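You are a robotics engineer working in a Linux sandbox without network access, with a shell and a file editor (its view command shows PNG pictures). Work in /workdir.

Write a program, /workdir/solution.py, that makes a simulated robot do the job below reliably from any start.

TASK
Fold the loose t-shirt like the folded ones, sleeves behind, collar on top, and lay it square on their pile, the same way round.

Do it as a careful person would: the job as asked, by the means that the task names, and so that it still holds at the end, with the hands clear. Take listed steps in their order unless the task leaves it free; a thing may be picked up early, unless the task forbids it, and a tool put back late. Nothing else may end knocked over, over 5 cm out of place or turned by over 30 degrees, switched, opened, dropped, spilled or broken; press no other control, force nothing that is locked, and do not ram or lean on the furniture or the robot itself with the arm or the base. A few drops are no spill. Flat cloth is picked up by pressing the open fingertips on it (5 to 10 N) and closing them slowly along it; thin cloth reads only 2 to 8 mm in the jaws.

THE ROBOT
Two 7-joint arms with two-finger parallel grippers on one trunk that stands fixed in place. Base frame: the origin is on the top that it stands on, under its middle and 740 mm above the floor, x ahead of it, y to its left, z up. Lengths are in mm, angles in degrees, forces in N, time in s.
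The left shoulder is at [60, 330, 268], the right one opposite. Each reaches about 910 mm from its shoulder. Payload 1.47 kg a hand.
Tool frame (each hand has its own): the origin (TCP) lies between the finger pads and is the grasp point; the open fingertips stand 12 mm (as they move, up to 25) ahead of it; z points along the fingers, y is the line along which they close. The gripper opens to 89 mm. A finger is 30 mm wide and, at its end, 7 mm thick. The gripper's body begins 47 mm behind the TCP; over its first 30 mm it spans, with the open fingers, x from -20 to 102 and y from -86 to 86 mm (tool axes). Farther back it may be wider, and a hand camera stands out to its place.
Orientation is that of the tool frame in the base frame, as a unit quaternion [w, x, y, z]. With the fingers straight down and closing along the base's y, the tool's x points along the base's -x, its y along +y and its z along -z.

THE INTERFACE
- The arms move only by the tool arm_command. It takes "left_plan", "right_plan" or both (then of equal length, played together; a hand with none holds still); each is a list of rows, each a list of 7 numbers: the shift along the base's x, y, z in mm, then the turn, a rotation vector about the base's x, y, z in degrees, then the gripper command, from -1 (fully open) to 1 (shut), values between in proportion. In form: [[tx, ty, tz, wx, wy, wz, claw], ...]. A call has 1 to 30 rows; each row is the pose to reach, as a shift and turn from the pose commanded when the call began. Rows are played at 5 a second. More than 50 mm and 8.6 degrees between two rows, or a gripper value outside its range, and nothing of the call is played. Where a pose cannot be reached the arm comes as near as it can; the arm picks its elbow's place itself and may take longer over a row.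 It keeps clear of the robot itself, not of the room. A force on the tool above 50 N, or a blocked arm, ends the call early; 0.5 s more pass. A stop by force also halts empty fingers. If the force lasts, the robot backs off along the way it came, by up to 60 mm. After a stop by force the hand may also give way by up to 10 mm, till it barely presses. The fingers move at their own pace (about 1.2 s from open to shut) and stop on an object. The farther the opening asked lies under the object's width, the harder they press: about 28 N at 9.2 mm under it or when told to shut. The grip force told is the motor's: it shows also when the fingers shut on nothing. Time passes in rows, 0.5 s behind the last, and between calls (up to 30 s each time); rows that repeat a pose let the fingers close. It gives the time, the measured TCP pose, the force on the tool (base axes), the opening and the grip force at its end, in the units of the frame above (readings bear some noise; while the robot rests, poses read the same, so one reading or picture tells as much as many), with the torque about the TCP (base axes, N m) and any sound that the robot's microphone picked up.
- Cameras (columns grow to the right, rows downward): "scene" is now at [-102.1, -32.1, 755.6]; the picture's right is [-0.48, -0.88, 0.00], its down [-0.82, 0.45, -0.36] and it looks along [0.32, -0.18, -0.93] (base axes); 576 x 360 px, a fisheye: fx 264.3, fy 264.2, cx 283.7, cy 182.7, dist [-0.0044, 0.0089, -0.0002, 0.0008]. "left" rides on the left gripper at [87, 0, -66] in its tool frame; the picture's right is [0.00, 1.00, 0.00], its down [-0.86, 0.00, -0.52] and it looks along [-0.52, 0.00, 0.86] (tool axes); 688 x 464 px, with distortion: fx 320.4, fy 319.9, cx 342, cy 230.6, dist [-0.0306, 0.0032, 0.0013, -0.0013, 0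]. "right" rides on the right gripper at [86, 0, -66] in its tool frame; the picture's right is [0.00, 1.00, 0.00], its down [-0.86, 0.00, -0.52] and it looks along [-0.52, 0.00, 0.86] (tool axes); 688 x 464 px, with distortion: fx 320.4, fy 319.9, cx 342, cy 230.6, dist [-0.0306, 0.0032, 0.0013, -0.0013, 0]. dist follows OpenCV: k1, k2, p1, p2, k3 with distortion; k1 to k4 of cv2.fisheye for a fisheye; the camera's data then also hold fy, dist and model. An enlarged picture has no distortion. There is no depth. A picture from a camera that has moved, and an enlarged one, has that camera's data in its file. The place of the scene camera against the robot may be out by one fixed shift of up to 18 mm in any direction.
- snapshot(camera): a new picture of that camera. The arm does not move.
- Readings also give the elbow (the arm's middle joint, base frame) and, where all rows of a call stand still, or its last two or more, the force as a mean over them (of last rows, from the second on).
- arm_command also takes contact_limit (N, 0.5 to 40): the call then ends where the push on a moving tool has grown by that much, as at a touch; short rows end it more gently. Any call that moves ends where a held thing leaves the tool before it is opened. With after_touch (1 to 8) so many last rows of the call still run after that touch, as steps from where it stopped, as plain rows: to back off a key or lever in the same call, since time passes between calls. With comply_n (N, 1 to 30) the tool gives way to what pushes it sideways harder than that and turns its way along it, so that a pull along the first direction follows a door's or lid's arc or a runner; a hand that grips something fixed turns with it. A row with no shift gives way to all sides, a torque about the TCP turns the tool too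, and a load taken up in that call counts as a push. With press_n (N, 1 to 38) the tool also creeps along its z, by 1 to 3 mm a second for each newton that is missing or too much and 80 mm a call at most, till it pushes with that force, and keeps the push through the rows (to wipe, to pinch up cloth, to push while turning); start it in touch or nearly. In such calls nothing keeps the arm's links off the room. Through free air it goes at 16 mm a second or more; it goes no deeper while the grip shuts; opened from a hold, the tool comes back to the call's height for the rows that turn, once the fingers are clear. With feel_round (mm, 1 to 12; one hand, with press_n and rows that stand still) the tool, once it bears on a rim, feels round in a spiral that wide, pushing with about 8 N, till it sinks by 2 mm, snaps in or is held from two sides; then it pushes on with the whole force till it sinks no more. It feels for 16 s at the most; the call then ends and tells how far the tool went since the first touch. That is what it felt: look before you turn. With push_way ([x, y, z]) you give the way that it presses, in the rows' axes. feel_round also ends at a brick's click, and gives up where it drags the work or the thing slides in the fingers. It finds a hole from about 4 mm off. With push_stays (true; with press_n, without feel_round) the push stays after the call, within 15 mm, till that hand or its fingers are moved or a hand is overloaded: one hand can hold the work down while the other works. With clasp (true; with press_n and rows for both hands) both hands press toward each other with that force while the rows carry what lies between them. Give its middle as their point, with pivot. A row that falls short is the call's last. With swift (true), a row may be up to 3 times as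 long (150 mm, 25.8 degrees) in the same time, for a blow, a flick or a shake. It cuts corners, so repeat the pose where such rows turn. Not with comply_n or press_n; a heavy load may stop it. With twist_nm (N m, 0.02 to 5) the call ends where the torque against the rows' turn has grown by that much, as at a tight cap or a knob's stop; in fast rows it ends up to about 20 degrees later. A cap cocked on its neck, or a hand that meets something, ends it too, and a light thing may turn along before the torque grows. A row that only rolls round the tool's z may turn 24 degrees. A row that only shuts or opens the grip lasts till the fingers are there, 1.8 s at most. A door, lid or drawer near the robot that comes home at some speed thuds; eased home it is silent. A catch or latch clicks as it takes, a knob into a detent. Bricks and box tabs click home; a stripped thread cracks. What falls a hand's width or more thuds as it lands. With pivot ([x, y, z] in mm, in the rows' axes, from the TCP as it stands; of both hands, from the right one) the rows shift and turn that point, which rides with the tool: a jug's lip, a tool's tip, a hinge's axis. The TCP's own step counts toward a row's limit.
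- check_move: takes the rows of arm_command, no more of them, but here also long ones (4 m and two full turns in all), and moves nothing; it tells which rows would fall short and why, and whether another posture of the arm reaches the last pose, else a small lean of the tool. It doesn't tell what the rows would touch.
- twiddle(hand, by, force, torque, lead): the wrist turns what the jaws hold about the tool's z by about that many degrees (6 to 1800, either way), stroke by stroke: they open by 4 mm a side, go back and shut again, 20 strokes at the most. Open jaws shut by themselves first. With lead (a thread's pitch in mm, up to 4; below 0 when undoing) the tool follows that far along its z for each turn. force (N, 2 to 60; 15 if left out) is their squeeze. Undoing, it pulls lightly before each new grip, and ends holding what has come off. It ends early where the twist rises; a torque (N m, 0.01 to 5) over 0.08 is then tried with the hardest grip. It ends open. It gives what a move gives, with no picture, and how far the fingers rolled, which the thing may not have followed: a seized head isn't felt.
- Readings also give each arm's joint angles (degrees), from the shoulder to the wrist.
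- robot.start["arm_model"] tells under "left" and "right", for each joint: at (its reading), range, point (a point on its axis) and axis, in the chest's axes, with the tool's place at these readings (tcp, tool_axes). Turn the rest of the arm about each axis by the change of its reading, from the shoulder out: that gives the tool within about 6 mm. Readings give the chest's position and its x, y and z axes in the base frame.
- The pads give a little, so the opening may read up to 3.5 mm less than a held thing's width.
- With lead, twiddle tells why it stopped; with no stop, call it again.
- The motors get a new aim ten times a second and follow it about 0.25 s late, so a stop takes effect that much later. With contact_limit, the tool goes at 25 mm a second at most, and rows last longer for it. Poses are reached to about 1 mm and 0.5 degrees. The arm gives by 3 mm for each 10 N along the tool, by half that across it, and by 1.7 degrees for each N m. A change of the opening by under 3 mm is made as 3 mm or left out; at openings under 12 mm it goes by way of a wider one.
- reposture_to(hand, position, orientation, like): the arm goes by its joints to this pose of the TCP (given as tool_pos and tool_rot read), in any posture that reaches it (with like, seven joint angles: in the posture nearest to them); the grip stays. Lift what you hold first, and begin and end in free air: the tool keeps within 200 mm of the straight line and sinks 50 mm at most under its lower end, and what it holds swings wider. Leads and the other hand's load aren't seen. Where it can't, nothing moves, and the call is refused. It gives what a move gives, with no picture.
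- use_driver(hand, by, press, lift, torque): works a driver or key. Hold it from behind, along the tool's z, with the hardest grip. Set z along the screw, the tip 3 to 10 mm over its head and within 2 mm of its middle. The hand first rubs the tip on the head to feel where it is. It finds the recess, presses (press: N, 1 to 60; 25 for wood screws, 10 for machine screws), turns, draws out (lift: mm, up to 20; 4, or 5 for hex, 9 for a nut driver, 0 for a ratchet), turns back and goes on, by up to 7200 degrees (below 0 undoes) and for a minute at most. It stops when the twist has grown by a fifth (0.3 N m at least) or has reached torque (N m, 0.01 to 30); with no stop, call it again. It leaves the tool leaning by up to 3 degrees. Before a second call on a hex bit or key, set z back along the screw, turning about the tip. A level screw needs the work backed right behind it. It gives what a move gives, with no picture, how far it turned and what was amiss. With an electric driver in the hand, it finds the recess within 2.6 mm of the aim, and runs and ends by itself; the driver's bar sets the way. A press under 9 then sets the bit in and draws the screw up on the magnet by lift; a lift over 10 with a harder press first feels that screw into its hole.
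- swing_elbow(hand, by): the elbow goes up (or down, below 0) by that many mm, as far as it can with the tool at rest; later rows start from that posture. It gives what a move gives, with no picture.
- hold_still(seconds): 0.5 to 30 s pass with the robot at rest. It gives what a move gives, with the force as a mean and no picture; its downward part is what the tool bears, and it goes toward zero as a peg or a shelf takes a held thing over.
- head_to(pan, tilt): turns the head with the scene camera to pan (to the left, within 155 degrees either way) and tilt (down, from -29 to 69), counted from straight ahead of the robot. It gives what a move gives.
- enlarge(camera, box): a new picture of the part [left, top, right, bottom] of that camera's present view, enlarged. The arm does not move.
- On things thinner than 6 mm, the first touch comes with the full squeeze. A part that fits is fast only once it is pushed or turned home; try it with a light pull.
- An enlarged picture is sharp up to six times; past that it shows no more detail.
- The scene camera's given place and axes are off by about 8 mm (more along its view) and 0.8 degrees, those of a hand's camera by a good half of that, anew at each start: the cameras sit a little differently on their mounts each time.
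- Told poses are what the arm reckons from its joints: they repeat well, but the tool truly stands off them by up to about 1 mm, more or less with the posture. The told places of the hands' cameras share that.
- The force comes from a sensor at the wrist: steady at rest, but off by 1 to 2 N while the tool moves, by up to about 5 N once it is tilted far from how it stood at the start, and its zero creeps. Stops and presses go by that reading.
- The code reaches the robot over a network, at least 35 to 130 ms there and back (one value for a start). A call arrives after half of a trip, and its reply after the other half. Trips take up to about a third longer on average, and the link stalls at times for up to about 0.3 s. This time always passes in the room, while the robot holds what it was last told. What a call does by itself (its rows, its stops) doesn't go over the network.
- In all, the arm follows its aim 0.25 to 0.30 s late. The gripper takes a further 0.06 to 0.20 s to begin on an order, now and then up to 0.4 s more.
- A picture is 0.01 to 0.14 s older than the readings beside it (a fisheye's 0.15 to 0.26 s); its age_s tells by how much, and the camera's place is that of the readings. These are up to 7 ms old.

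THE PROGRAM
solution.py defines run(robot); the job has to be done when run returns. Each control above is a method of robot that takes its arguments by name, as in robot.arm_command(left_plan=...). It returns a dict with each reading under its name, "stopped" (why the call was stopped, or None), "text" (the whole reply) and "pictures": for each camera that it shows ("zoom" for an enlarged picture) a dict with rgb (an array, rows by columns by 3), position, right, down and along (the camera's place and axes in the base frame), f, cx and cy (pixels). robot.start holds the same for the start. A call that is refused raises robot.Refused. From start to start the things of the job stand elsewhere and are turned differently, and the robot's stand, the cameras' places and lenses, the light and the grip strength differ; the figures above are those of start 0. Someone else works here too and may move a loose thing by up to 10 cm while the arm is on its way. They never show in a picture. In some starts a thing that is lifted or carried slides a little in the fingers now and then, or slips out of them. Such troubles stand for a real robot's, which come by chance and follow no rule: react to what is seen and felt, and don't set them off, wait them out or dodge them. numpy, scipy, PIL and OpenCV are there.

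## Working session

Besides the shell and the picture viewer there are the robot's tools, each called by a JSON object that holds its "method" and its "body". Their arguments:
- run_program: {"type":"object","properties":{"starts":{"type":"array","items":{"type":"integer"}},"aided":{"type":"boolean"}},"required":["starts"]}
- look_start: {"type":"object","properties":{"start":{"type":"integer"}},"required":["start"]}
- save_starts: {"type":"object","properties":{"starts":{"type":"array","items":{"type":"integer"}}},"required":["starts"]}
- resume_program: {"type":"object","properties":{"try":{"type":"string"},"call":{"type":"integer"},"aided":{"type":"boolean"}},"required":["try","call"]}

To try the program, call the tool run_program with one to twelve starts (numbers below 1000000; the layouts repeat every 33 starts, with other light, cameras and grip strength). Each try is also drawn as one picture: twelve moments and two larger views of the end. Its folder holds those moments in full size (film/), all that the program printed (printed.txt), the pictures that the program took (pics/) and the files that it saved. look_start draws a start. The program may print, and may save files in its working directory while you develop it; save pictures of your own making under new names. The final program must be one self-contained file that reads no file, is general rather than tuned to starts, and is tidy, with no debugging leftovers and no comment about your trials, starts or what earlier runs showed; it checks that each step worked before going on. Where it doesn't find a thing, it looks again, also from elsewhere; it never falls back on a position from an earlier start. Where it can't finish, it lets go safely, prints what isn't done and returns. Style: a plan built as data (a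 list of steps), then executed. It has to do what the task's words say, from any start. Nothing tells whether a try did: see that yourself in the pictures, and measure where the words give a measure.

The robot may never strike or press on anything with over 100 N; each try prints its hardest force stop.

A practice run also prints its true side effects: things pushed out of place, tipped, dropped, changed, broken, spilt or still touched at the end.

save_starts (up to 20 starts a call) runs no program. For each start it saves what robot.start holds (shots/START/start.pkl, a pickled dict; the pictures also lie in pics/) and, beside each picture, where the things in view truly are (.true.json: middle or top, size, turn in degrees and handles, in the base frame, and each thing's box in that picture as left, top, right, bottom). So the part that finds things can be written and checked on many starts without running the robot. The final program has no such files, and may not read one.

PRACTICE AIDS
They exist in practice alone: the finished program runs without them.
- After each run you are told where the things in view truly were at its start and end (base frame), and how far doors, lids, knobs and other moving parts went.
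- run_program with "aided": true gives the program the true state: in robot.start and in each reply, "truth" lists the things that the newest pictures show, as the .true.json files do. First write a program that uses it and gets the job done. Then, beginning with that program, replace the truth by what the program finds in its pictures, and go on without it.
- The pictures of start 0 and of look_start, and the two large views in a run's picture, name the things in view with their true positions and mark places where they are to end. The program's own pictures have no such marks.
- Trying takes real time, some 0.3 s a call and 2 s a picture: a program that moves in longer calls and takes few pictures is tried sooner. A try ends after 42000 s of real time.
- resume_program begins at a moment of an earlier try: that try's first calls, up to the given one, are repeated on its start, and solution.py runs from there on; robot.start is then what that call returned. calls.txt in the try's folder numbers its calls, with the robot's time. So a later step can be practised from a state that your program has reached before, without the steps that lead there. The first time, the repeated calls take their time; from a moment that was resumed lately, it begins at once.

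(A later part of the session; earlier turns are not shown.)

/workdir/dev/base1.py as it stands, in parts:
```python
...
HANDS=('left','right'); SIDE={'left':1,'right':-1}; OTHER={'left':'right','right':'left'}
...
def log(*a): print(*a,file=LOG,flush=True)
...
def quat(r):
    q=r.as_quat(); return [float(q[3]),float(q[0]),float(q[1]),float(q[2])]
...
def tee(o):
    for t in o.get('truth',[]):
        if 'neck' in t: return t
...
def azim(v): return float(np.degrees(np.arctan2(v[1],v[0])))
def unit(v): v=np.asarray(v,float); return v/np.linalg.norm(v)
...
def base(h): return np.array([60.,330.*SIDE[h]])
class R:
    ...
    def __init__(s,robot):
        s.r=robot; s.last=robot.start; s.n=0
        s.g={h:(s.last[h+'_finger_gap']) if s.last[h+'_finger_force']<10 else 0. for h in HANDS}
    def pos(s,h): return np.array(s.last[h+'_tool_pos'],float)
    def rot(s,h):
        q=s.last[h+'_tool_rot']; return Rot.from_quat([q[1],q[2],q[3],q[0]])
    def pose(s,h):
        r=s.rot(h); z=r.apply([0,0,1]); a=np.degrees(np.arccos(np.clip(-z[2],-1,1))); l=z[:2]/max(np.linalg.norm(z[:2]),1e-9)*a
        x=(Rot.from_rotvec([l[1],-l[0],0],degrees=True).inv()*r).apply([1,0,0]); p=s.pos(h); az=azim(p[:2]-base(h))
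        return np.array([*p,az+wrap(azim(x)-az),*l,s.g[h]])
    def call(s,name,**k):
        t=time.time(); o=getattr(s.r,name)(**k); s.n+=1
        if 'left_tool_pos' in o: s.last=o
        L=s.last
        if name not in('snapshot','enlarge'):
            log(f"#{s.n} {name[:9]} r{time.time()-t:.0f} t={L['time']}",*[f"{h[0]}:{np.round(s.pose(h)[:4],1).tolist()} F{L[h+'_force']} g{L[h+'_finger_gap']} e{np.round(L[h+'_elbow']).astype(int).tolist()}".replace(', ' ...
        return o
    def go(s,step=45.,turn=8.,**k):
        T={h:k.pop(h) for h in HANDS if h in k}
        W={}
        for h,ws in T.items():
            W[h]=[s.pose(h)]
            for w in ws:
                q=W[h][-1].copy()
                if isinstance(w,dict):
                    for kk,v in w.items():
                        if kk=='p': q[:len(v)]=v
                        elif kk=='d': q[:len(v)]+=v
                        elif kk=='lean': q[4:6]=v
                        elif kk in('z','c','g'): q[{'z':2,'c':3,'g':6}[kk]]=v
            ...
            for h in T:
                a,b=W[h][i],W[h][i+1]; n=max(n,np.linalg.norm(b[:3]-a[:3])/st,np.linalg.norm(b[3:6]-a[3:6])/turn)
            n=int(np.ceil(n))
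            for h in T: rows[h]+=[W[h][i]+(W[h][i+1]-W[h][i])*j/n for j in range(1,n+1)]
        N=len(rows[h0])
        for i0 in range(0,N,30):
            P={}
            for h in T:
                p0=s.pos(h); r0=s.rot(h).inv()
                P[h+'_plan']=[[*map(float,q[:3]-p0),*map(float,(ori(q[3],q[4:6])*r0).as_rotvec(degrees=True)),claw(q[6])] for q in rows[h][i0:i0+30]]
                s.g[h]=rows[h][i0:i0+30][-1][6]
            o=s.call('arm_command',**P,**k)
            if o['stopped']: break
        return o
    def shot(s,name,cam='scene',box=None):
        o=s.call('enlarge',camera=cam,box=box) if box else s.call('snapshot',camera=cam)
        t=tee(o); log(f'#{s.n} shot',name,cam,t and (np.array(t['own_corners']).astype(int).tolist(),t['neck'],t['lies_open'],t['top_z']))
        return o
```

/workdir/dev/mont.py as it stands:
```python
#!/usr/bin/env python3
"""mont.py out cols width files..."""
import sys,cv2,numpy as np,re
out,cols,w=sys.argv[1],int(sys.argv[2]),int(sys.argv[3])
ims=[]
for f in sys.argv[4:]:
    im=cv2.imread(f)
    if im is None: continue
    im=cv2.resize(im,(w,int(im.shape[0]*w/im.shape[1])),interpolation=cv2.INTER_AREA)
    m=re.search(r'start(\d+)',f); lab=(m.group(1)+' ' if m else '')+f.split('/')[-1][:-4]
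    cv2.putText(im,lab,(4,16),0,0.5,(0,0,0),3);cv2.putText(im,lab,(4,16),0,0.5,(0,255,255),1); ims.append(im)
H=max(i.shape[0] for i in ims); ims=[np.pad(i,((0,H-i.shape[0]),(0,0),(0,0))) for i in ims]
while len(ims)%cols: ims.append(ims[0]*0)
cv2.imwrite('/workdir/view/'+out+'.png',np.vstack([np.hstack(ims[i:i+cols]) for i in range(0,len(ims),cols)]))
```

View /workdir/view/a.png

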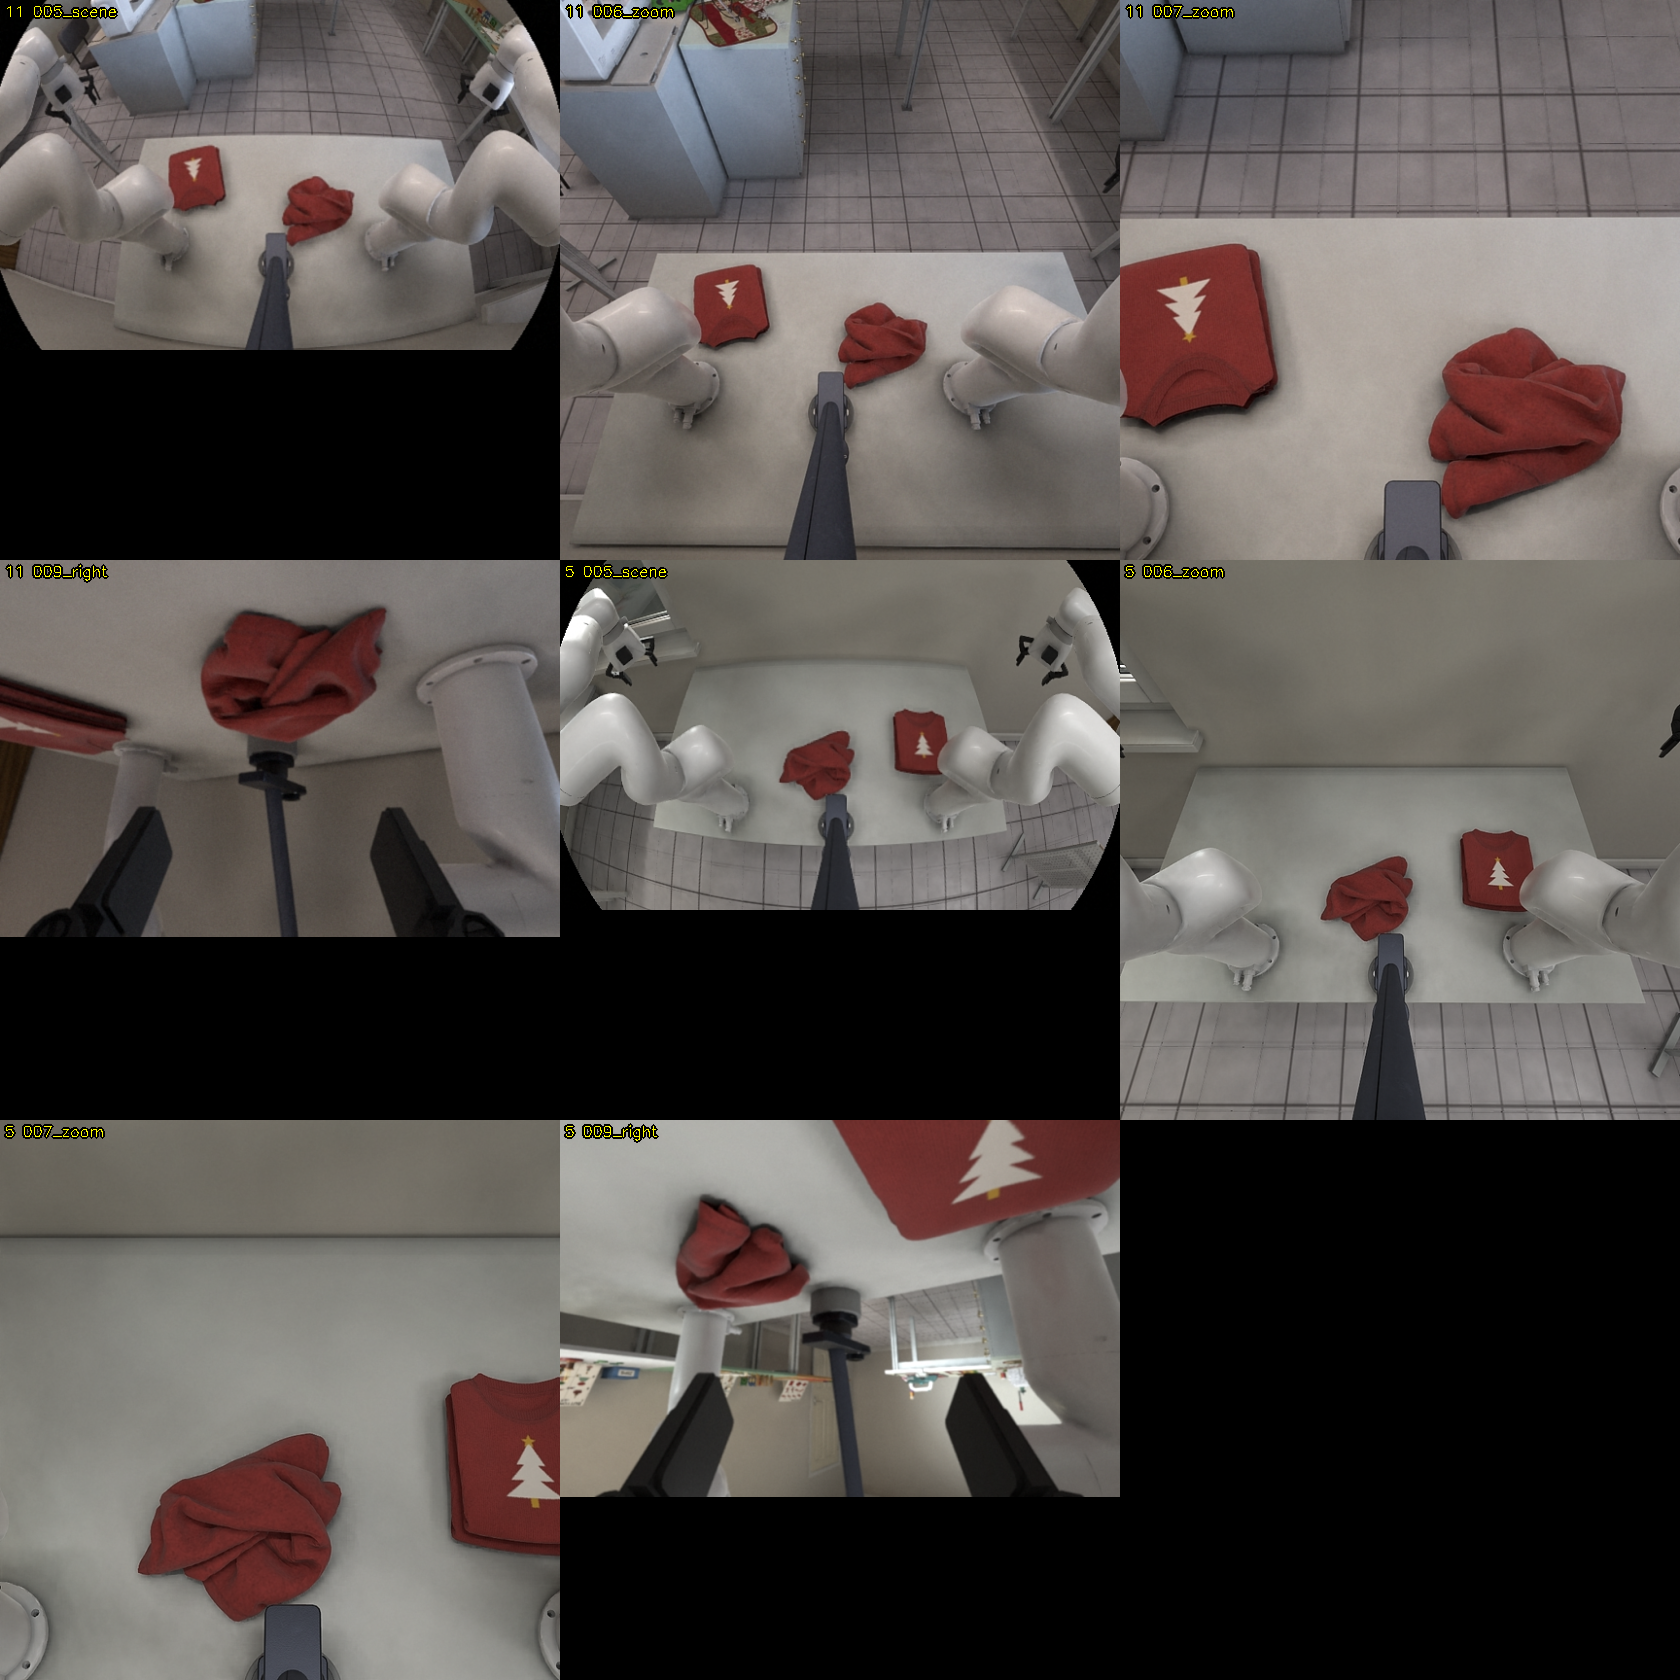

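```bash
cd /workdir; cat > dev/iktest.py <<'E'
import pickle,numpy as np,sys
from scipy.spatial.transform import Rotation as Rot
np.set_printoptions(precision=1,suppress=True,linewidth=150)
def ori(c,lean=(0,0)):
    return (Rot.from_rotvec([lean[1],-lean[0],0],degrees=True)*Rot.from_euler('z',c+180,degrees=True)*Rot.from_euler('y',180,degrees=True)).as_matrix()
def fk(m,q):
    R=np.eye(3);t=np.array([0,0,268.]);P=[];A=[]
    for a,p,d in zip(m['axis'],m['point'],np.radians(q-np.array(m['at']))):
        a=np.array(a);p=np.array(p);P.append(R@p+t);A.append(R@a)
        S=Rot.from_rotvec(a*d).as_matrix(); t=t+R@(p-S@p); R=R@S
    return R@m['tcp']+t,R@np.array(m['tool_axes']).T,np.array(P),np.array(A)
def ik(m,q,p,Rt,lam=0.01,k0=0.):
    for i in range(30):
        t,R,P,A=fk(m,q); e=np.r_[(p-t)/1000,Rot.from_matrix(Rt@R.T).as_rotvec()]
        if np.abs(e).max()<1e-4: break
        J=np.vstack([np.cross(A,(t-P)/1000).T,A.T]); q=q+np.degrees(J.T@np.linalg.solve(J@J.T+lam**2*np.eye(6),e))
    return q
if __name__=='__main__':
    d=pickle.load(open('shots/11/start.pkl','rb'))
    for h in ('left','right'):
        t,R,P,A=fk(d['arm_model'][h],np.zeros(7)); print(t,R.tolist(),P,A,sep='\n')
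    m=d['arm_model']['right']
    L=np.array([np.cos(np.radians(150)),np.sin(np.radians(150))])*40
    W=[([340,-560,330,-40,0,0],[-39.3,-22.8,-0.1,122.5,0,80.1,.6]),([330,-200,200,-30,*L],[-17.7,-6.0,24.2,130.6,24.5,89.9,27.7]),([370,-500,100,0,0,0],[-31.0,-9.6,2.1,150.8,0.8,38.7,-29.6]),([370,-500,25,0,0,0],None),
    ([400,-330,120,0,0,0],[-14.9,-15.6,15.4,152.4,5.9,42.8,-4.3]),([300,-330,120,0,0,0],[-10.3,-41.0,12.2,169.8,10.2,50.9,-7.5]),([300,-330,200,0,0,0],[-12.2,-49.0,10.6,160.0,8.6,68.6,-8.2]),([340,-330,380,0,0,0],[-13.5,-37.6,8.4,124.1,5.1,93.1,-6.3]),([200,-100,380,0,0,0],[-6.3,-54.7,33.4,123.4,27.3,104.5,22.0]),([202,-101,190,0,0,0],[0.1,-59.4,47.5,153.4,40.6,79.8,20.5]),([300,200,120,0,0,0],[-64.4,-53.6,109.6,93.3,52.8,73.3,35.6]),([400,-330,120,0,0,0],[-61.8,-29.8,62.1,149.6,33.8,51.5,-25.2])]
    q=np.array(W[0][1])
    for (a,qa),(b,qb) in zip(W,W[1:]):
        a=np.array(a,float);b=np.array(b,float)
        if qa: q=np.array(qa)
        for s in np.linspace(0,1,20):
            w=a+(b-a)*s; q=ik(m,q,w[:3],ori(w[3],w[4:]))
        print(q,qb,fk(m,q)[2][3])
E
python3 dev/iktest.py | cut -c1-200
```

```text
[ -41.   330.1 1150.4]
[[-1.0000001202319029, -3.7267461641716696e-05, 9.005284027127408e-05], [3.73968916417009e-05, -1.0000001538402887, 0.00010442584216661222], [9.020893547817744e-05, 0.00010454920219748033, 1.000000115
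[[  60.   330.   268. ]
 [  60.   330.   268. ]
 [  60.   330.   561.1]
 [ 112.5  329.9  561.1]
 [  35.   330.   903.6]
 [  35.   330.   903.6]
 [ -41.   330.1 1000.6]]
[[ 0.  0. -1.]
 [-0.  1.  0.]
 [ 0. -0. -1.]
 [ 0.  1. -0.]
 [ 0. -0. -1.]
 [ 0.  1. -0.]
 [-0. -0. -1.]]
[ -40.8 -330.  1150.4]
[[-1.0000007039106817, 2.1007759693207177e-05, 0.000178415303960151], [-1.8584995994618134e-05, -1.0000019916540424, 0.00012746608059104958], [0.00017841731749998986, 0.00012746224272076087, 1.0000026
[[  60.  -330.   268. ]
 [  60.  -330.   268. ]
 [  60.  -330.   561. ]
 [ 112.5 -330.   561.1]
 [  35.1 -330.   903.6]
 [  35.1 -330.   903.6]
 [ -40.9 -330.  1000.6]]
[[ 0.  0.  1.]
 [-0.  1.  0.]
 [ 0.  0.  1.]
 [ 0.  1. -0.]
 [ 0.  0.  1.]
 [ 0.  1. -0.]
 [ 0.  0.  1.]]
[-20.2  -6.4  26.6 130.6  24.7  89.9  27.5] [-17.7, -6.0, 24.2, 130.6, 24.5, 89.9, 27.7] [  81.1 -312.7  564.5]
[-32.8  -9.6   4.1 150.9   1.1  38.7 -29.6] [-31.0, -9.6, 2.1, 150.8, 0.8, 38.7, -29.6] [  64.4 -328.3  565.7]
[-31.1   3.9   2.3 153.1  -0.4  23.  -28.4] None [ 123.1 -365.6  556.8]
[-16.9 -15.8  17.2 152.1   6.8  43.2  -5.2] [-14.9, -15.6, 15.4, 152.4, 5.9, 42.8, -4.3] [  34.1 -305.9  563.6]
[-10.7 -40.9  12.4 169.7  10.4  51.   -7.9] [-10.3, -41.0, 12.2, 169.8, 10.2, 50.9, -7.5] [ -88.3 -290.5  523.1]
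[-11.2 -48.7   9.9 159.8   8.   68.6  -7.6] [-12.2, -49.0, 10.6, 160.0, 8.6, 68.6, -8.2] [-120.6 -285.   500.4]
[-14.4 -37.7   9.1 124.3   5.5  93.   -6.9] [-13.5, -37.6, 8.4, 124.1, 5.1, 93.1, -6.3] [ -71.9 -287.7  531.6]
[ -5.2 -54.   32.8 123.4  26.9 104.2  22.6] [-6.3, -54.7, 33.4, 123.4, 27.3, 104.5, 22.0] [-147.8 -282.4  475.9]
[ -1.1 -62.2  48.9 153.7  42.4  80.8  18.6] [0.1, -59.4, 47.5, 153.4, 40.6, 79.8, 20.5] [-182.4 -285.6  435.1]
[-64.3 -51.  112.   94.8  50.1  70.   36.1] [-64.4, -53.6, 109.6, 93.3, 52.8, 73.3, 35.6] [ -0.1 -92.5 437.1]
[-59.9 -29.3  60.6 150.4  33.7  50.3 -25.9] [-61.8, -29.8, 62.1, 149.6, 33.8, 51.5, -25.2] [  38.9 -202.3  536.1]
```

```bash
cd /workdir; python3 - <<'E'
s=open('dev/base1.py').read()
s=s.replace("s.r=robot; s.last=robot.start; s.n=0","s.r=robot; s.last=robot.start; s.n=0; s.cmd={}; s.stale={h:1 for h in HANDS}")
s=s.replace("W[h]=[s.pose(h)]","""if s.stale[h] or np.linalg.norm(s.cmd[h][:3]-s.pos(h))>8: s.cmd[h]=s.pose(h); s.stale[h]=max(0,s.stale[h]-1)
            W[h]=[s.cmd[h]]""")
s=s.replace("p0=s.pos(h); r0=s.rot(h).inv()","p0=s.cmd[h][:3]; r0=ori(s.cmd[h][3],s.cmd[h][4:6]).inv()")
s=s.replace("s.g[h]=rows[h][i0:i0+30][-1][6]","s.cmd[h]=rows[h][i0:i0+30][-1]; s.g[h]=s.cmd[h][6]")
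s=s.replace("            if o['stopped']: break","""            if o['stopped'] or 'press_n' in k:
                for h in T: s.stale[h]=2
            if o['stopped']: break""")
s+='''
def ext(g): return float(np.interp(g,[0,20,40,60,75,89],[24.7,25.7,24.4,21.3,17.5,12.5]))
def home(r):
    r.call('head_to',pan=0,tilt=64)
    for h,s in SIDE.items():
        r.call('reposture_to',hand=h,position=[400,s*260,330],orientation=quat(ori(0)),like=[80,-35,-50,128,-27,80,0]); r.stale[h]=1
def pickc(h,p,along,pref=None):
    az=azim(np.array(p[:2])-base(h)) if pref is None else pref
    return az+(along-az+90)%180-90
def pinch(r,G,g0=45,z0=0.3,n=5,above=70):
    """G: hand -> (p, c)"""
    r.go(**{h:[dict(p=[*p[:2],above+z0],c=c,lean=(0,0),g=g0),dict(z=ext(g0)+z0+8,step=25),dict(z=ext(g0)+z0,n=2),dict(n=1)] for h,(p,c) in G.items()})
    r.go(**{h:[dict(g=g,z=ext(g)+z0+.1*(i%2)) for i,g in enumerate(np.linspace(g0,0,n+1)[1:])]+[dict(n=1)] for h in G})
BOX=[140,70,430,260]
'''
open('dev/base1.py','w').write(s)
E
cat dev/base1.py > solution.py; cat >> solution.py <<'E'
def run(robot):
    r=R(robot); home(r)
    t=tee(r.shot('heap',box=BOX))
    c=np.array(t['centre'][:2]); tip=max(np.array(t['corners'])[:,:2],key=lambda p:-np.linalg.norm(p-t['own_corners'][3][:2]))
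    u=unit(tip-c); p=tip-u*20
    h='right' if p[1]>60 else 'left'; oh=OTHER[h]; s=SIDE[h]
    pinch(r,{h:(p,pickc(h,p,azim(u)))},above=110)
    r.go(**{h:[dict(d=[30,0,150]),dict(p=[330,-s*120,500],c=0)],oh:[dict(p=[400,-s*430,300]),dict(p=[400,-s*450,300],c=-s*90)]})
    r.shot('hang',box=BOX); r.shot('hang',oh)
    r.go(**{h:[dict(p=[330,-s*170,430]),dict(p=[330,s*260,60])]},step=35)
    t=tee(r.shot('laid',box=BOX)); r.shot('laid',oh)
    q=np.array(t['own_corners'][2][:2]); u=unit(q-r.pos(h)[:2]); q=q-u*15
    pinch(r,{oh:(q,pickc(oh,q,azim(u),pref=s*60))})
    d=np.linalg.norm(r.pos(h)-r.pos(oh)); log('d',d)
    r.go(**{k:[dict(p=[380,SIDE[k]*(d/2-5),400],c=-SIDE[k]*90)] for k in HANDS},step=35)
    r.shot('two')
    r.go(**{h:[dict(d=[0,s*80,0])]},contact_limit=3)
    r.shot('two'); r.shot('two',box=[140,0,430,200])
    y=(r.pos('left')[1]-r.pos('right')[1])/2-2
    r.go(**{k:[dict(p=[230,SIDE[k]*y,400]),dict(p=[230,SIDE[k]*y,340]),dict(p=[470,SIDE[k]*y,40]),dict(z=30),dict(g=40,n=3),dict(z=80),dict(z=280)] for k in HANDS},step=35)
    r.shot('flat',box=BOX)
E
```

```text
(no output)
```

{"method": "run_program", "body": {"starts": [1,4,16,19,30,22], "aided": true}}

```text
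start 1: the program ran to its end; ended at 49 s after 21 calls; force stops 0; side effects: none; picture: runs/007_start1/film.png
truly, at the start (base frame, mm): embroidered red t-shirt middle [230.0, 82.0, 26.0], its own corners (two of the hem, then the upper outer ends) [[214.0, 92.0, 1.0], [236.0, 29.0, 1.0], [251.0, -10.0, 5.0], [179.0, 167.0, 1.0]], the middle of its top edge [209.0, -31.0, 1.0], 23% lying open; folded red t-shirt middle [321.0, 390.0, 31.0], turned 80.0 degrees; folded red t-shirt middle [323.0, 390.0, 10.0], turned 77.0 degrees
truly, at the end (base frame, mm): embroidered red t-shirt middle [410.0, -48.0, 11.0], its own corners (two of the hem, then the upper outer ends) [[269.0, -188.0, 2.0], [269.0, 91.0, 2.0], [472.0, 192.0, 8.0], [454.0, -221.0, 3.0]], the middle of its top edge [422.0, -31.0, 2.0], 52% lying open; folded red t-shirt middle [321.0, 390.0, 31.0], turned 80.0 degrees; folded red t-shirt middle [323.0, 390.0, 10.0], turned 77.0 degrees

start 4: the program ran to its end; ended at 51 s after 21 calls; force stops 0; side effects: none; picture: runs/007_start4/film.png
truly, at the start (base frame, mm): embroidered red t-shirt middle [310.0, 123.0, 26.0], its own corners (two of the hem, then the upper outer ends) [[296.0, 136.0, 1.0], [304.0, 69.0, 1.0], [310.0, 28.0, 5.0], [279.0, 217.0, 1.0]], the middle of its top edge [264.0, 17.0, 1.0], 24% lying open; folded red t-shirt middle [279.0, 409.0, 31.0], turned 85.0 degrees; folded red t-shirt middle [281.0, 410.0, 10.0], turned 82.0 degrees
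truly, at the end (base frame, mm): embroidered red t-shirt middle [417.0, -63.0, 9.0], its own corners (two of the hem, then the upper outer ends) [[266.0, -225.0, 2.0], [236.0, 64.0, 2.0], [500.0, 184.0, 3.0], [453.0, -234.0, 3.0]], the middle of its top edge [446.0, -35.0, 2.0], 62% lying open; folded red t-shirt middle [279.0, 409.0, 31.0], turned 85.0 degrees; folded red t-shirt middle [281.0, 410.0, 10.0], turned 82.0 degrees

start 16: the program ran to its end; ended at 58 s after 21 calls; force stops 0; side effects: none; picture: runs/007_start16/film.png
truly, at the start (base frame, mm): embroidered red t-shirt middle [217.0, 62.0, 26.0], its own corners (two of the hem, then the upper outer ends) [[198.0, 63.0, 1.0], [248.0, 18.0, 1.0], [280.0, -9.0, 5.0], [132.0, 112.0, 1.0]], the middle of its top edge [252.0, -47.0, 1.0], 24% lying open; folded red t-shirt middle [321.0, 382.0, 31.0], turned 94.0 degrees; folded red t-shirt middle [320.0, 377.0, 10.0], turned 91.0 degrees
truly, at the end (base frame, mm): embroidered red t-shirt middle [405.0, -55.0, 11.0], its own corners (two of the hem, then the upper outer ends) [[261.0, -219.0, 2.0], [228.0, 66.0, 4.0], [489.0, 198.0, 6.0], [449.0, -231.0, 6.0]], the middle of its top edge [436.0, -37.0, 8.0], 60% lying open; folded red t-shirt middle [321.0, 382.0, 31.0], turned 94.0 degrees; folded red t-shirt middle [320.0, 377.0, 10.0], turned 91.0 degrees

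start 19: the program ran to its end; ended at 53 s after 21 calls; force stops 0; side effects: none; picture: runs/007_start19/film.png
truly, at the start (base frame, mm): embroidered red t-shirt middle [249.0, 126.0, 26.0], its own corners (two of the hem, then the upper outer ends) [[236.0, 139.0, 1.0], [243.0, 73.0, 1.0], [248.0, 31.0, 5.0], [219.0, 220.0, 1.0]], the middle of its top edge [202.0, 21.0, 1.0], 24% lying open; folded red t-shirt middle [252.0, 482.0, 31.0], turned 85.0 degrees; folded red t-shirt middle [254.0, 484.0, 10.0], turned 82.0 degrees
truly, at the end (base frame, mm): embroidered red t-shirt middle [415.0, -38.0, 11.0], its own corners (two of the hem, then the upper outer ends) [[265.0, -173.0, 2.0], [280.0, 106.0, 2.0], [479.0, 187.0, 13.0], [453.0, -218.0, 8.0]], the middle of its top edge [435.0, -19.0, 2.0], 52% lying open; folded red t-shirt middle [252.0, 482.0, 31.0], turned 85.0 degrees

start 30: the program ran to its end; ended at 55 s after 21 calls; force stops 0; side effects: none; picture: runs/007_start30/film.png
truly, at the start (base frame, mm): embroidered red t-shirt middle [338.0, 103.0, 26.0], its own corners (two of the hem, then the upper outer ends) [[320.0, 106.0, 1.0], [362.0, 55.0, 1.0], [390.0, 23.0, 5.0], [262.0, 165.0, 1.0]], the middle of its top edge [357.0, -11.0, 1.0], 24% lying open; folded red t-shirt middle [281.0, 512.0, 31.0], turned 124.0 degrees; folded red t-shirt middle [286.0, 514.0, 10.0], turned 121.0 degrees
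truly, at the end (base frame, mm): embroidered red t-shirt middle [404.0, -43.0, 9.0], its own corners (two of the hem, then the upper outer ends) [[267.0, -204.0, 2.0], [251.0, 94.0, 2.0], [463.0, 208.0, 7.0], [450.0, -237.0, 23.0]], the middle of its top edge [480.0, -24.0, 2.0], 57% lying open; folded red t-shirt middle [281.0, 512.0, 31.0], turned 124.0 degrees

start 22: the program ran to its end; ended at 51 s after 21 calls; force stops 0; side effects: none; picture: runs/007_start22/film.png
truly, at the start (base frame, mm): embroidered red t-shirt middle [229.0, -42.0, 26.0], its own corners (two of the hem, then the upper outer ends) [[246.0, -51.0, 1.0], [220.0, 11.0, 1.0], [203.0, 49.0, 5.0], [285.0, -124.0, 1.0]], the middle of its top edge [244.0, 72.0, 1.0], 24% lying open; folded red t-shirt middle [273.0, -402.0, 31.0], turned -103.0 degrees; folded red t-shirt middle [271.0, -400.0, 10.0], turned -106.0 degrees
truly, at the end (base frame, mm): embroidered red t-shirt middle [450.0, -24.0, 16.0], its own corners (two of the hem, then the upper outer ends) [[348.0, -12.0, 2.0], [477.0, -244.0, 2.0], [465.0, -183.0, 25.0], [441.0, 191.0, 1.0]], the middle of its top edge [403.0, 3.0, 7.0], 30% lying open; folded red t-shirt middle [273.0, -402.0, 31.0], turned -103.0 degrees; folded red t-shirt middle [271.0, -400.0, 10.0], turned -106.0 degrees
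```

```bash
cd /workdir; cat runs/007_start30/log.txt | cut -c1-260; ls runs/007_start30/pics/*.png
```

```text
#1 head_to r1 t=1.4 l:[356.5,337.7,324.1,180.0] F[-0.2,-0.1,0.1] g88.8 e[-41,197,514] r:[462.4,-25.4,299.1,180.0] F[-0.1,0.1,0.0] g88.8 e[124,-286,555] 
#2 reposture r2 t=4.7 l:[399.9,259.7,330.1,-0.1] F[-0.1,0.0,0.2] g88.8 e[24,456,535] r:[462.4,-25.4,299.1,180.0] F[0.0,0.0,0.0] g88.8 e[124,-286,555] 
#3 reposture r2 t=8.9 l:[399.6,259.8,330.2,0.0] F[-0.1,0.0,0.0] g88.8 e[24,456,535] r:[400.1,-259.6,329.7,-0.1] F[0.0,0.2,-0.1] g88.8 e[25,-458,534] 
#4 shot heap scene ([[320, 106, 1], [362, 55, 1], [390, 23, 5], [262, 165, 1]], [357.0, -11.0, 1.0], 0.24, 73.0)
#5 arm_comma r11 t=15.0 l:[399.6,259.8,330.2,0.0] F[0.1,0.0,0.2] g88.8 e[24,456,535] r:[243.4,168.4,26.8,146.2] F[-0.1,0.5,4.7] g45.5 e[64,-134,492] 
#6 arm_comma r35 t=18.6 l:[399.6,259.8,330.2,0.0] F[0.0,0.0,0.0] g88.8 e[24,456,535] r:[243.1,168.2,28.9,146.2] F[0.5,1.4,5.0] g3.9 e[64,-136,494] 
#7 arm_comma r59 t=24.0 l:[400.5,450.3,299.4,89.9] F[0.2,-0.3,0.2] g88.8 e[-26,418,539] r:[329.2,118.4,491.5,3.9] F[-0.1,0.3,-0.3] g3.9 e[174,-149,475] 
#8 shot hang scene ([[343, 139, 203], [286, 49, 52], [276, 120, 67], [313, 129, 466]], [318.0, 179.0, 283.0], 0.1, 494.0)
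#9 shot hang left ([[343, 141, 203], [287, 46, 52], [274, 120, 67], [313, 129, 466]], [314.0, 180.0, 283.0], 0.11, 494.0)
#10 arm_comma r61 t=29.8 l:[400.5,450.2,299.5,89.8] F[0.3,-0.2,0.3] g88.8 e[-26,418,539] r:[330.5,-259.4,59.6,3.8] F[-0.3,0.5,-0.1] g3.9 e[64,-502,511] 
#11 shot laid scene ([[362, -14, 13], [283, 32, 2], [280, 130, 1], [317, -249, 35]], [349.0, -55.0, 27.0], 0.31, 66.0)
#12 shot laid left ([[362, -14, 13], [283, 32, 2], [280, 130, 1], [317, -249, 35]], [349.0, -55.0, 27.0], 0.31, 66.0)
#13 arm_comma r60 t=36.1 l:[284.2,113.8,26.1,-82.5] F[-1.5,1.4,11.3] g42.8 e[116,333,560] r:[330.4,-259.3,59.6,3.8] F[-0.3,0.6,-0.2] g3.9 e[64,-502,511] 
#14 arm_comma r43 t=39.7 l:[284.2,113.2,27.2,-82.8] F[0.6,-0.5,6.7] g4.4 e[116,336,560] r:[330.4,-259.3,59.6,3.8] F[-0.2,0.6,-0.2] g3.9 e[64,-502,511] 
d 376.74985069671897
#15 arm_comma r41 t=43.0 l:[380.3,183.8,399.8,-89.8] F[0.3,-0.6,-0.2] g3.9 e[100,475,525] r:[380.1,-182.7,400.2,90.0] F[-0.3,0.8,-0.6] g3.7 e[146,-500,496] 
#16 shot two scene ([[378, -202, 104], [380, 86, 85], [378, 210, 381], [371, -192, 374]], [400.0, -7.0, 347.0], 0.16, 403.0)
#17 arm_comma r32 t=45.6 l:[379.7,181.8,399.8,-90.0] F[0.0,-2.9,0.0] g3.9 e[100,474,525] r:[380.1,-217.3,400.1,89.8] F[0.0,3.2,-0.5] g3.9 e[137,-520,484] stopped in row 2 (right hand): the force on the tool changed by as much as was asked; the commanded pose n
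#18 shot two scene ([[384, -213, 108], [371, 71, 97], [378, 208, 381], [372, -226, 374]], [401.0, -37.0, 338.0], 0.15, 403.0)
#19 shot two scene ([[385, -213, 108], [371, 71, 97], [378, 208, 381], [372, -226, 374]], [404.0, -37.0, 339.0], 0.15, 403.0)
#20 arm_comma r80 t=54.3 l:[470.0,197.3,280.0,-89.8] F[0.2,0.0,0.2] g40.5 e[133,459,526] r:[470.7,-198.0,280.0,89.8] F[0.1,0.3,-0.3] g39.6 e[176,-503,480] 
#21 shot flat scene ([[267, -204, 2], [251, 94, 2], [463, 208, 7], [450, -237, 23]], [480.0, -24.0, 2.0], 0.57, 33.0)
runs/007_start30/pics/000_left.png
runs/007_start30/pics/000_right.png
runs/007_start30/pics/000_scene.png
runs/007_start30/pics/005_zoom.png
runs/007_start30/pics/011_zoom.png
runs/007_start30/pics/012_left.png
runs/007_start30/pics/015_zoom.png
runs/007_start30/pics/016_left.png
runs/007_start30/pics/022_scene.png
runs/007_start30/pics/024_scene.png
runs/007_start30/pics/025_zoom.png
runs/007_start30/pics/028_zoom.png
```

```bash
cd /workdir; cat > dev/nth.sh <<'E'
#!/bin/bash
# nth.sh run "starts" "indices" : the n-th program pictures (1-based, after the start's three)
for s in $2; do for i in $3; do ls /workdir/runs/$1_start$s/pics/*.png | sed -n "$((i+3))p"; done; done
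E
chmod +x dev/nth.sh; dev/mont.py a 4 420 $(dev/nth.sh 007 "1 16 30 22" "3 4 8 9")
```

```text
(no output)
```

View /workdir/view/a.png

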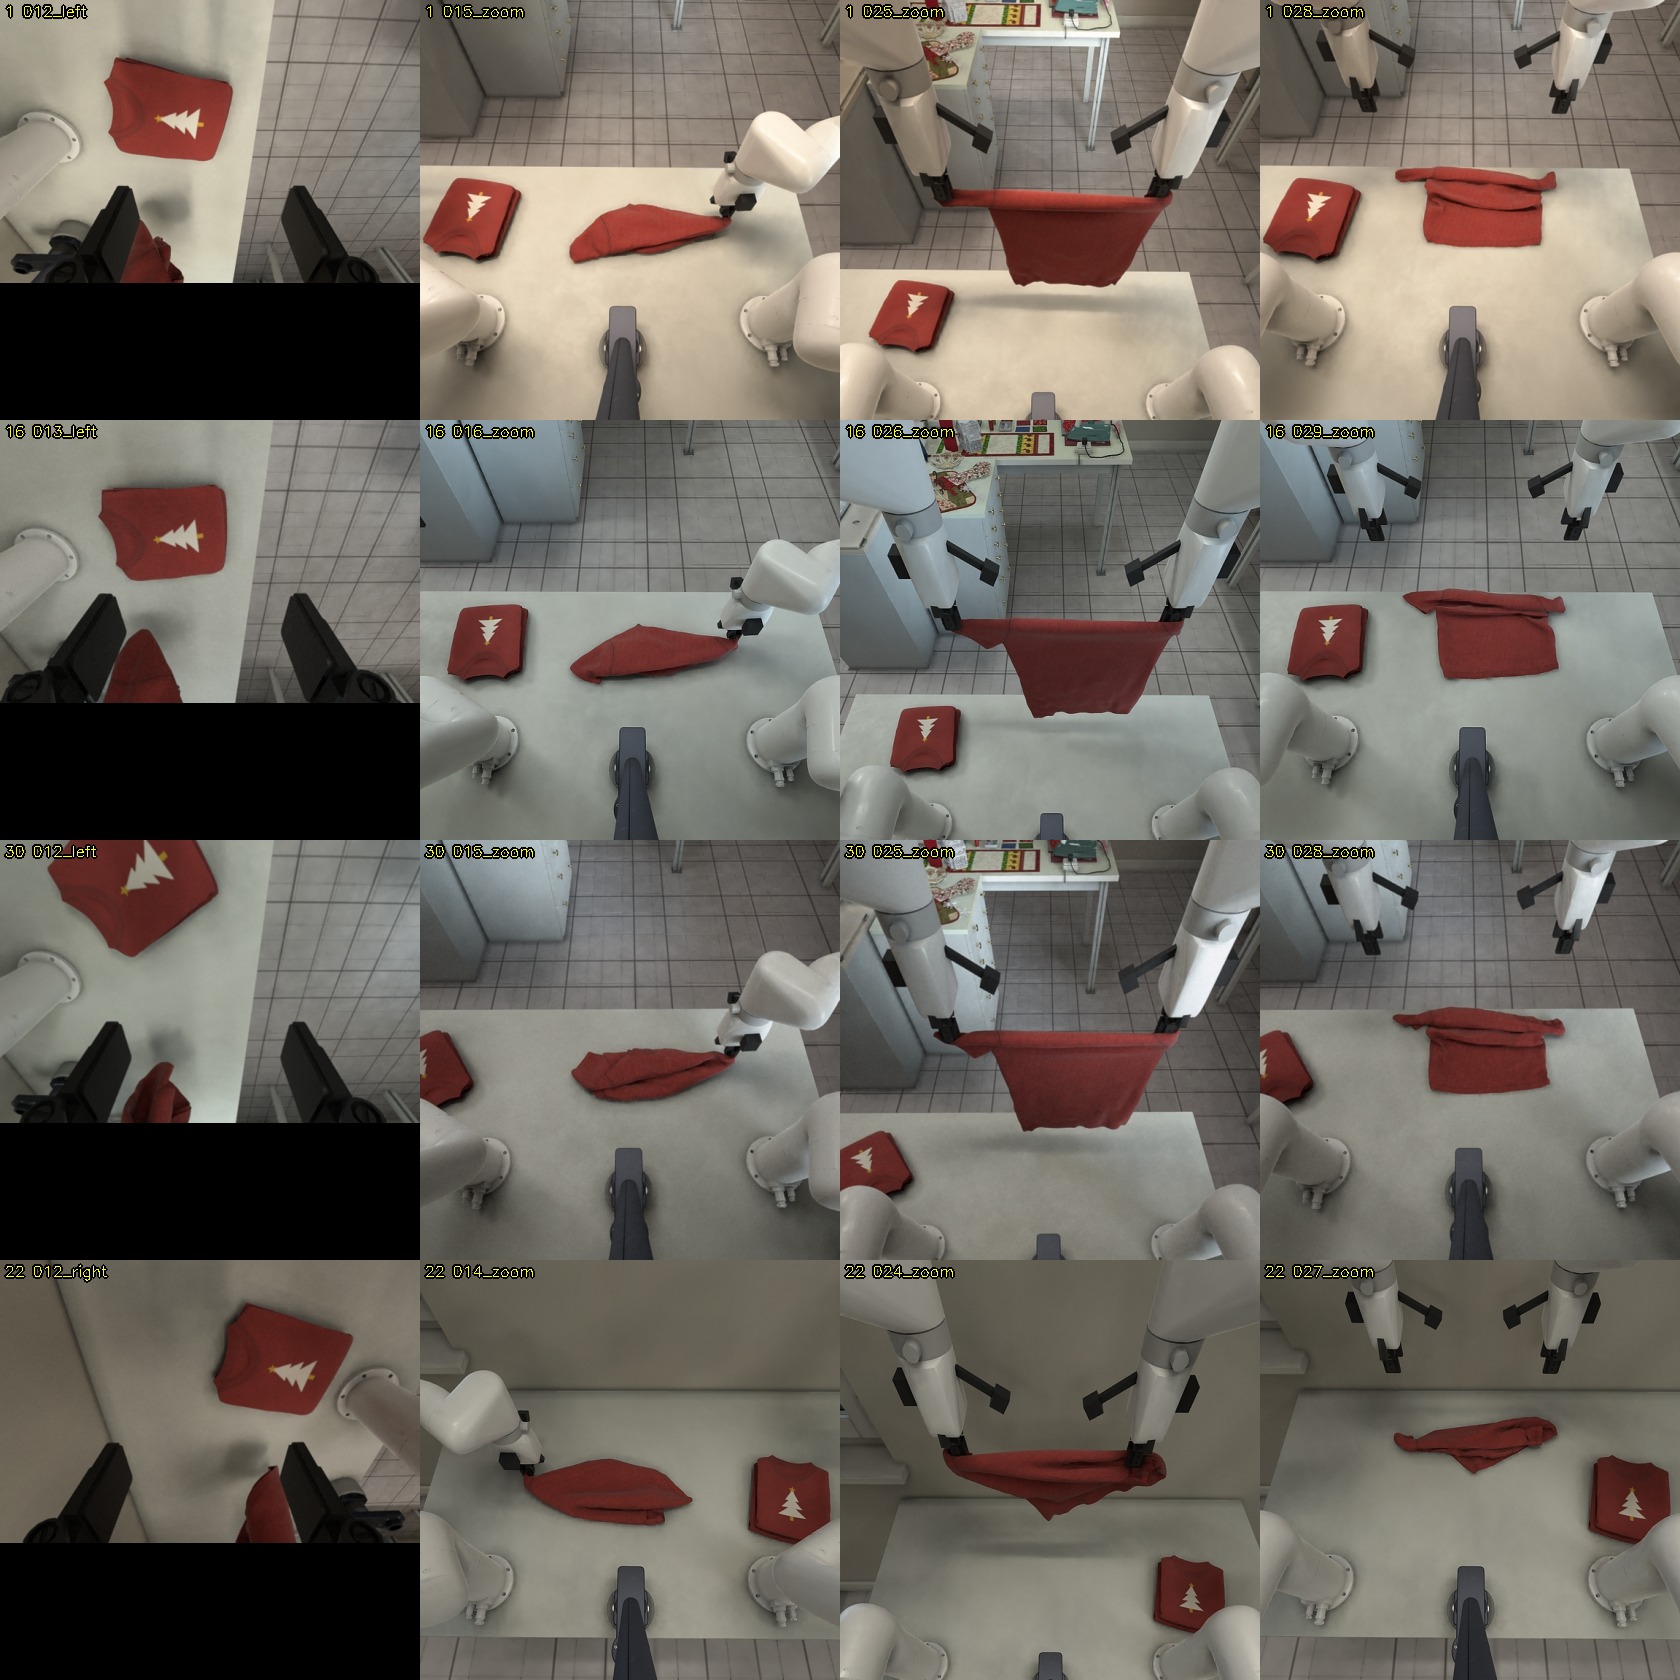

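```bash
cd /workdir; cat > dev/pre1.py <<'E'
def sleeves(r):
    home(r)
    t=tee(r.shot('heap',box=BOX))
    c=np.array(t['centre'][:2]); tip=max(np.array(t['corners'])[:,:2],key=lambda p:-np.linalg.norm(p-t['own_corners'][3][:2]))
    u=unit(tip-c); p=tip-u*20
    h='right'; oh=OTHER[h]; s=SIDE[h]
    pinch(r,{h:(p,pickc(h,p,azim(u),pref=100))},above=110,n=3)
    r.go(**{h:[dict(d=[30,0,150]),dict(p=[330,-s*120,480],c=0)],oh:[dict(p=[400,-s*430,300]),dict(p=[400,-s*450,300],c=-s*90,lean=(0,s*50))]})
    r.shot('hang',oh)
    r.go(**{h:[dict(p=[330,-s*170,430]),dict(p=[330,s*260,60])]},step=45)
    t=tee(r.shot('laid',box=BOX))
    q=np.array(t['own_corners'][2][:2]); u=unit(q-r.pos(h)[:2]); q=q-u*15
    pinch(r,{oh:(q,pickc(oh,q,azim(u),pref=s*60))},n=3)
    d=np.linalg.norm(r.pos(h)-r.pos(oh)); log('d',d); y=d/2+5
    r.go(**{k:[dict(p=[330,SIDE[k]*y,380],c=-SIDE[k]*90)] for k in HANDS})
    r.go(**{k:[dict(p=[230,SIDE[k]*y,350]),dict(p=[400,SIDE[k]*y,190]),dict(p=[410,SIDE[k]*y,50]),dict(g=40,n=3),dict(z=80),dict(z=200)] for k in HANDS},step=40)
    return tee(r.shot('half',box=BOX)),c
E
cat dev/base1.py dev/pre1.py > solution.py; cat >> solution.py <<'E'
def run(robot):
    r=R(robot); t,c=sleeves(r)
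    V={230:0,310:1,217:2,249:3,338:0,262:1,174:2,241:3,182:0,274:1,303:2,293:3}[int(c[0])]; log('V',V)
    A,B=sorted([np.array(p[:2]) for p in t['own_corners'][:2]],key=lambda p:-p[1]); u=unit(A-B); v=np.array([u[1],-u[0]])
    pinch(r,{'left':(A-u*17+v*14,azim(-u)),'right':(B+u*17+v*14,azim(u))},n=3)
    d=np.linalg.norm(r.pos('left')-r.pos('right')); y=d/2
    r.go(**{k:[dict(p=[400,SIDE[k]*y,430],c=-SIDE[k]*90)] for k in HANDS})
    r.go(left=[dict(d=[0,60,0])],contact_limit=2)
    r.shot('hem',box=[140,20,430,220])
    y=(r.pos('left')[1]-r.pos('right')[1])/2-2
    def P(*L): return {k:[dict(p=[x,SIDE[k]*y,z],lean=(l,0),step=st) for x,z,l,st in L] for k in HANDS}
    if V==0: r.go(**P((445,410,0,30),(440,370,0,20),(160,110,-20,30),(150,30,-30,30)))
    if V==1: r.go(**P((560,410,0,40),(560,150,0,45),(450,60,0,40),(150,30,-30,35)))
    if V==2: r.go(**P((170,410,-20,40),(160,370,-20,20),(470,30,20,30)))
    if V==3:
        r.go(**P((330,420,0,30),(560,400,0,80),(400,200,0,90),(150,30,-30,70)),swift=True)
    r.go(**{k:[dict(g=35,n=3),dict(d=[0,0,50]),dict(p=[400,SIDE[k]*260,330],lean=(0,0))] for k in HANDS})
    r.shot('flat',box=BOX); r.shot('flat',box=[200,110,370,250])
E
```

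```text
(no output)
```

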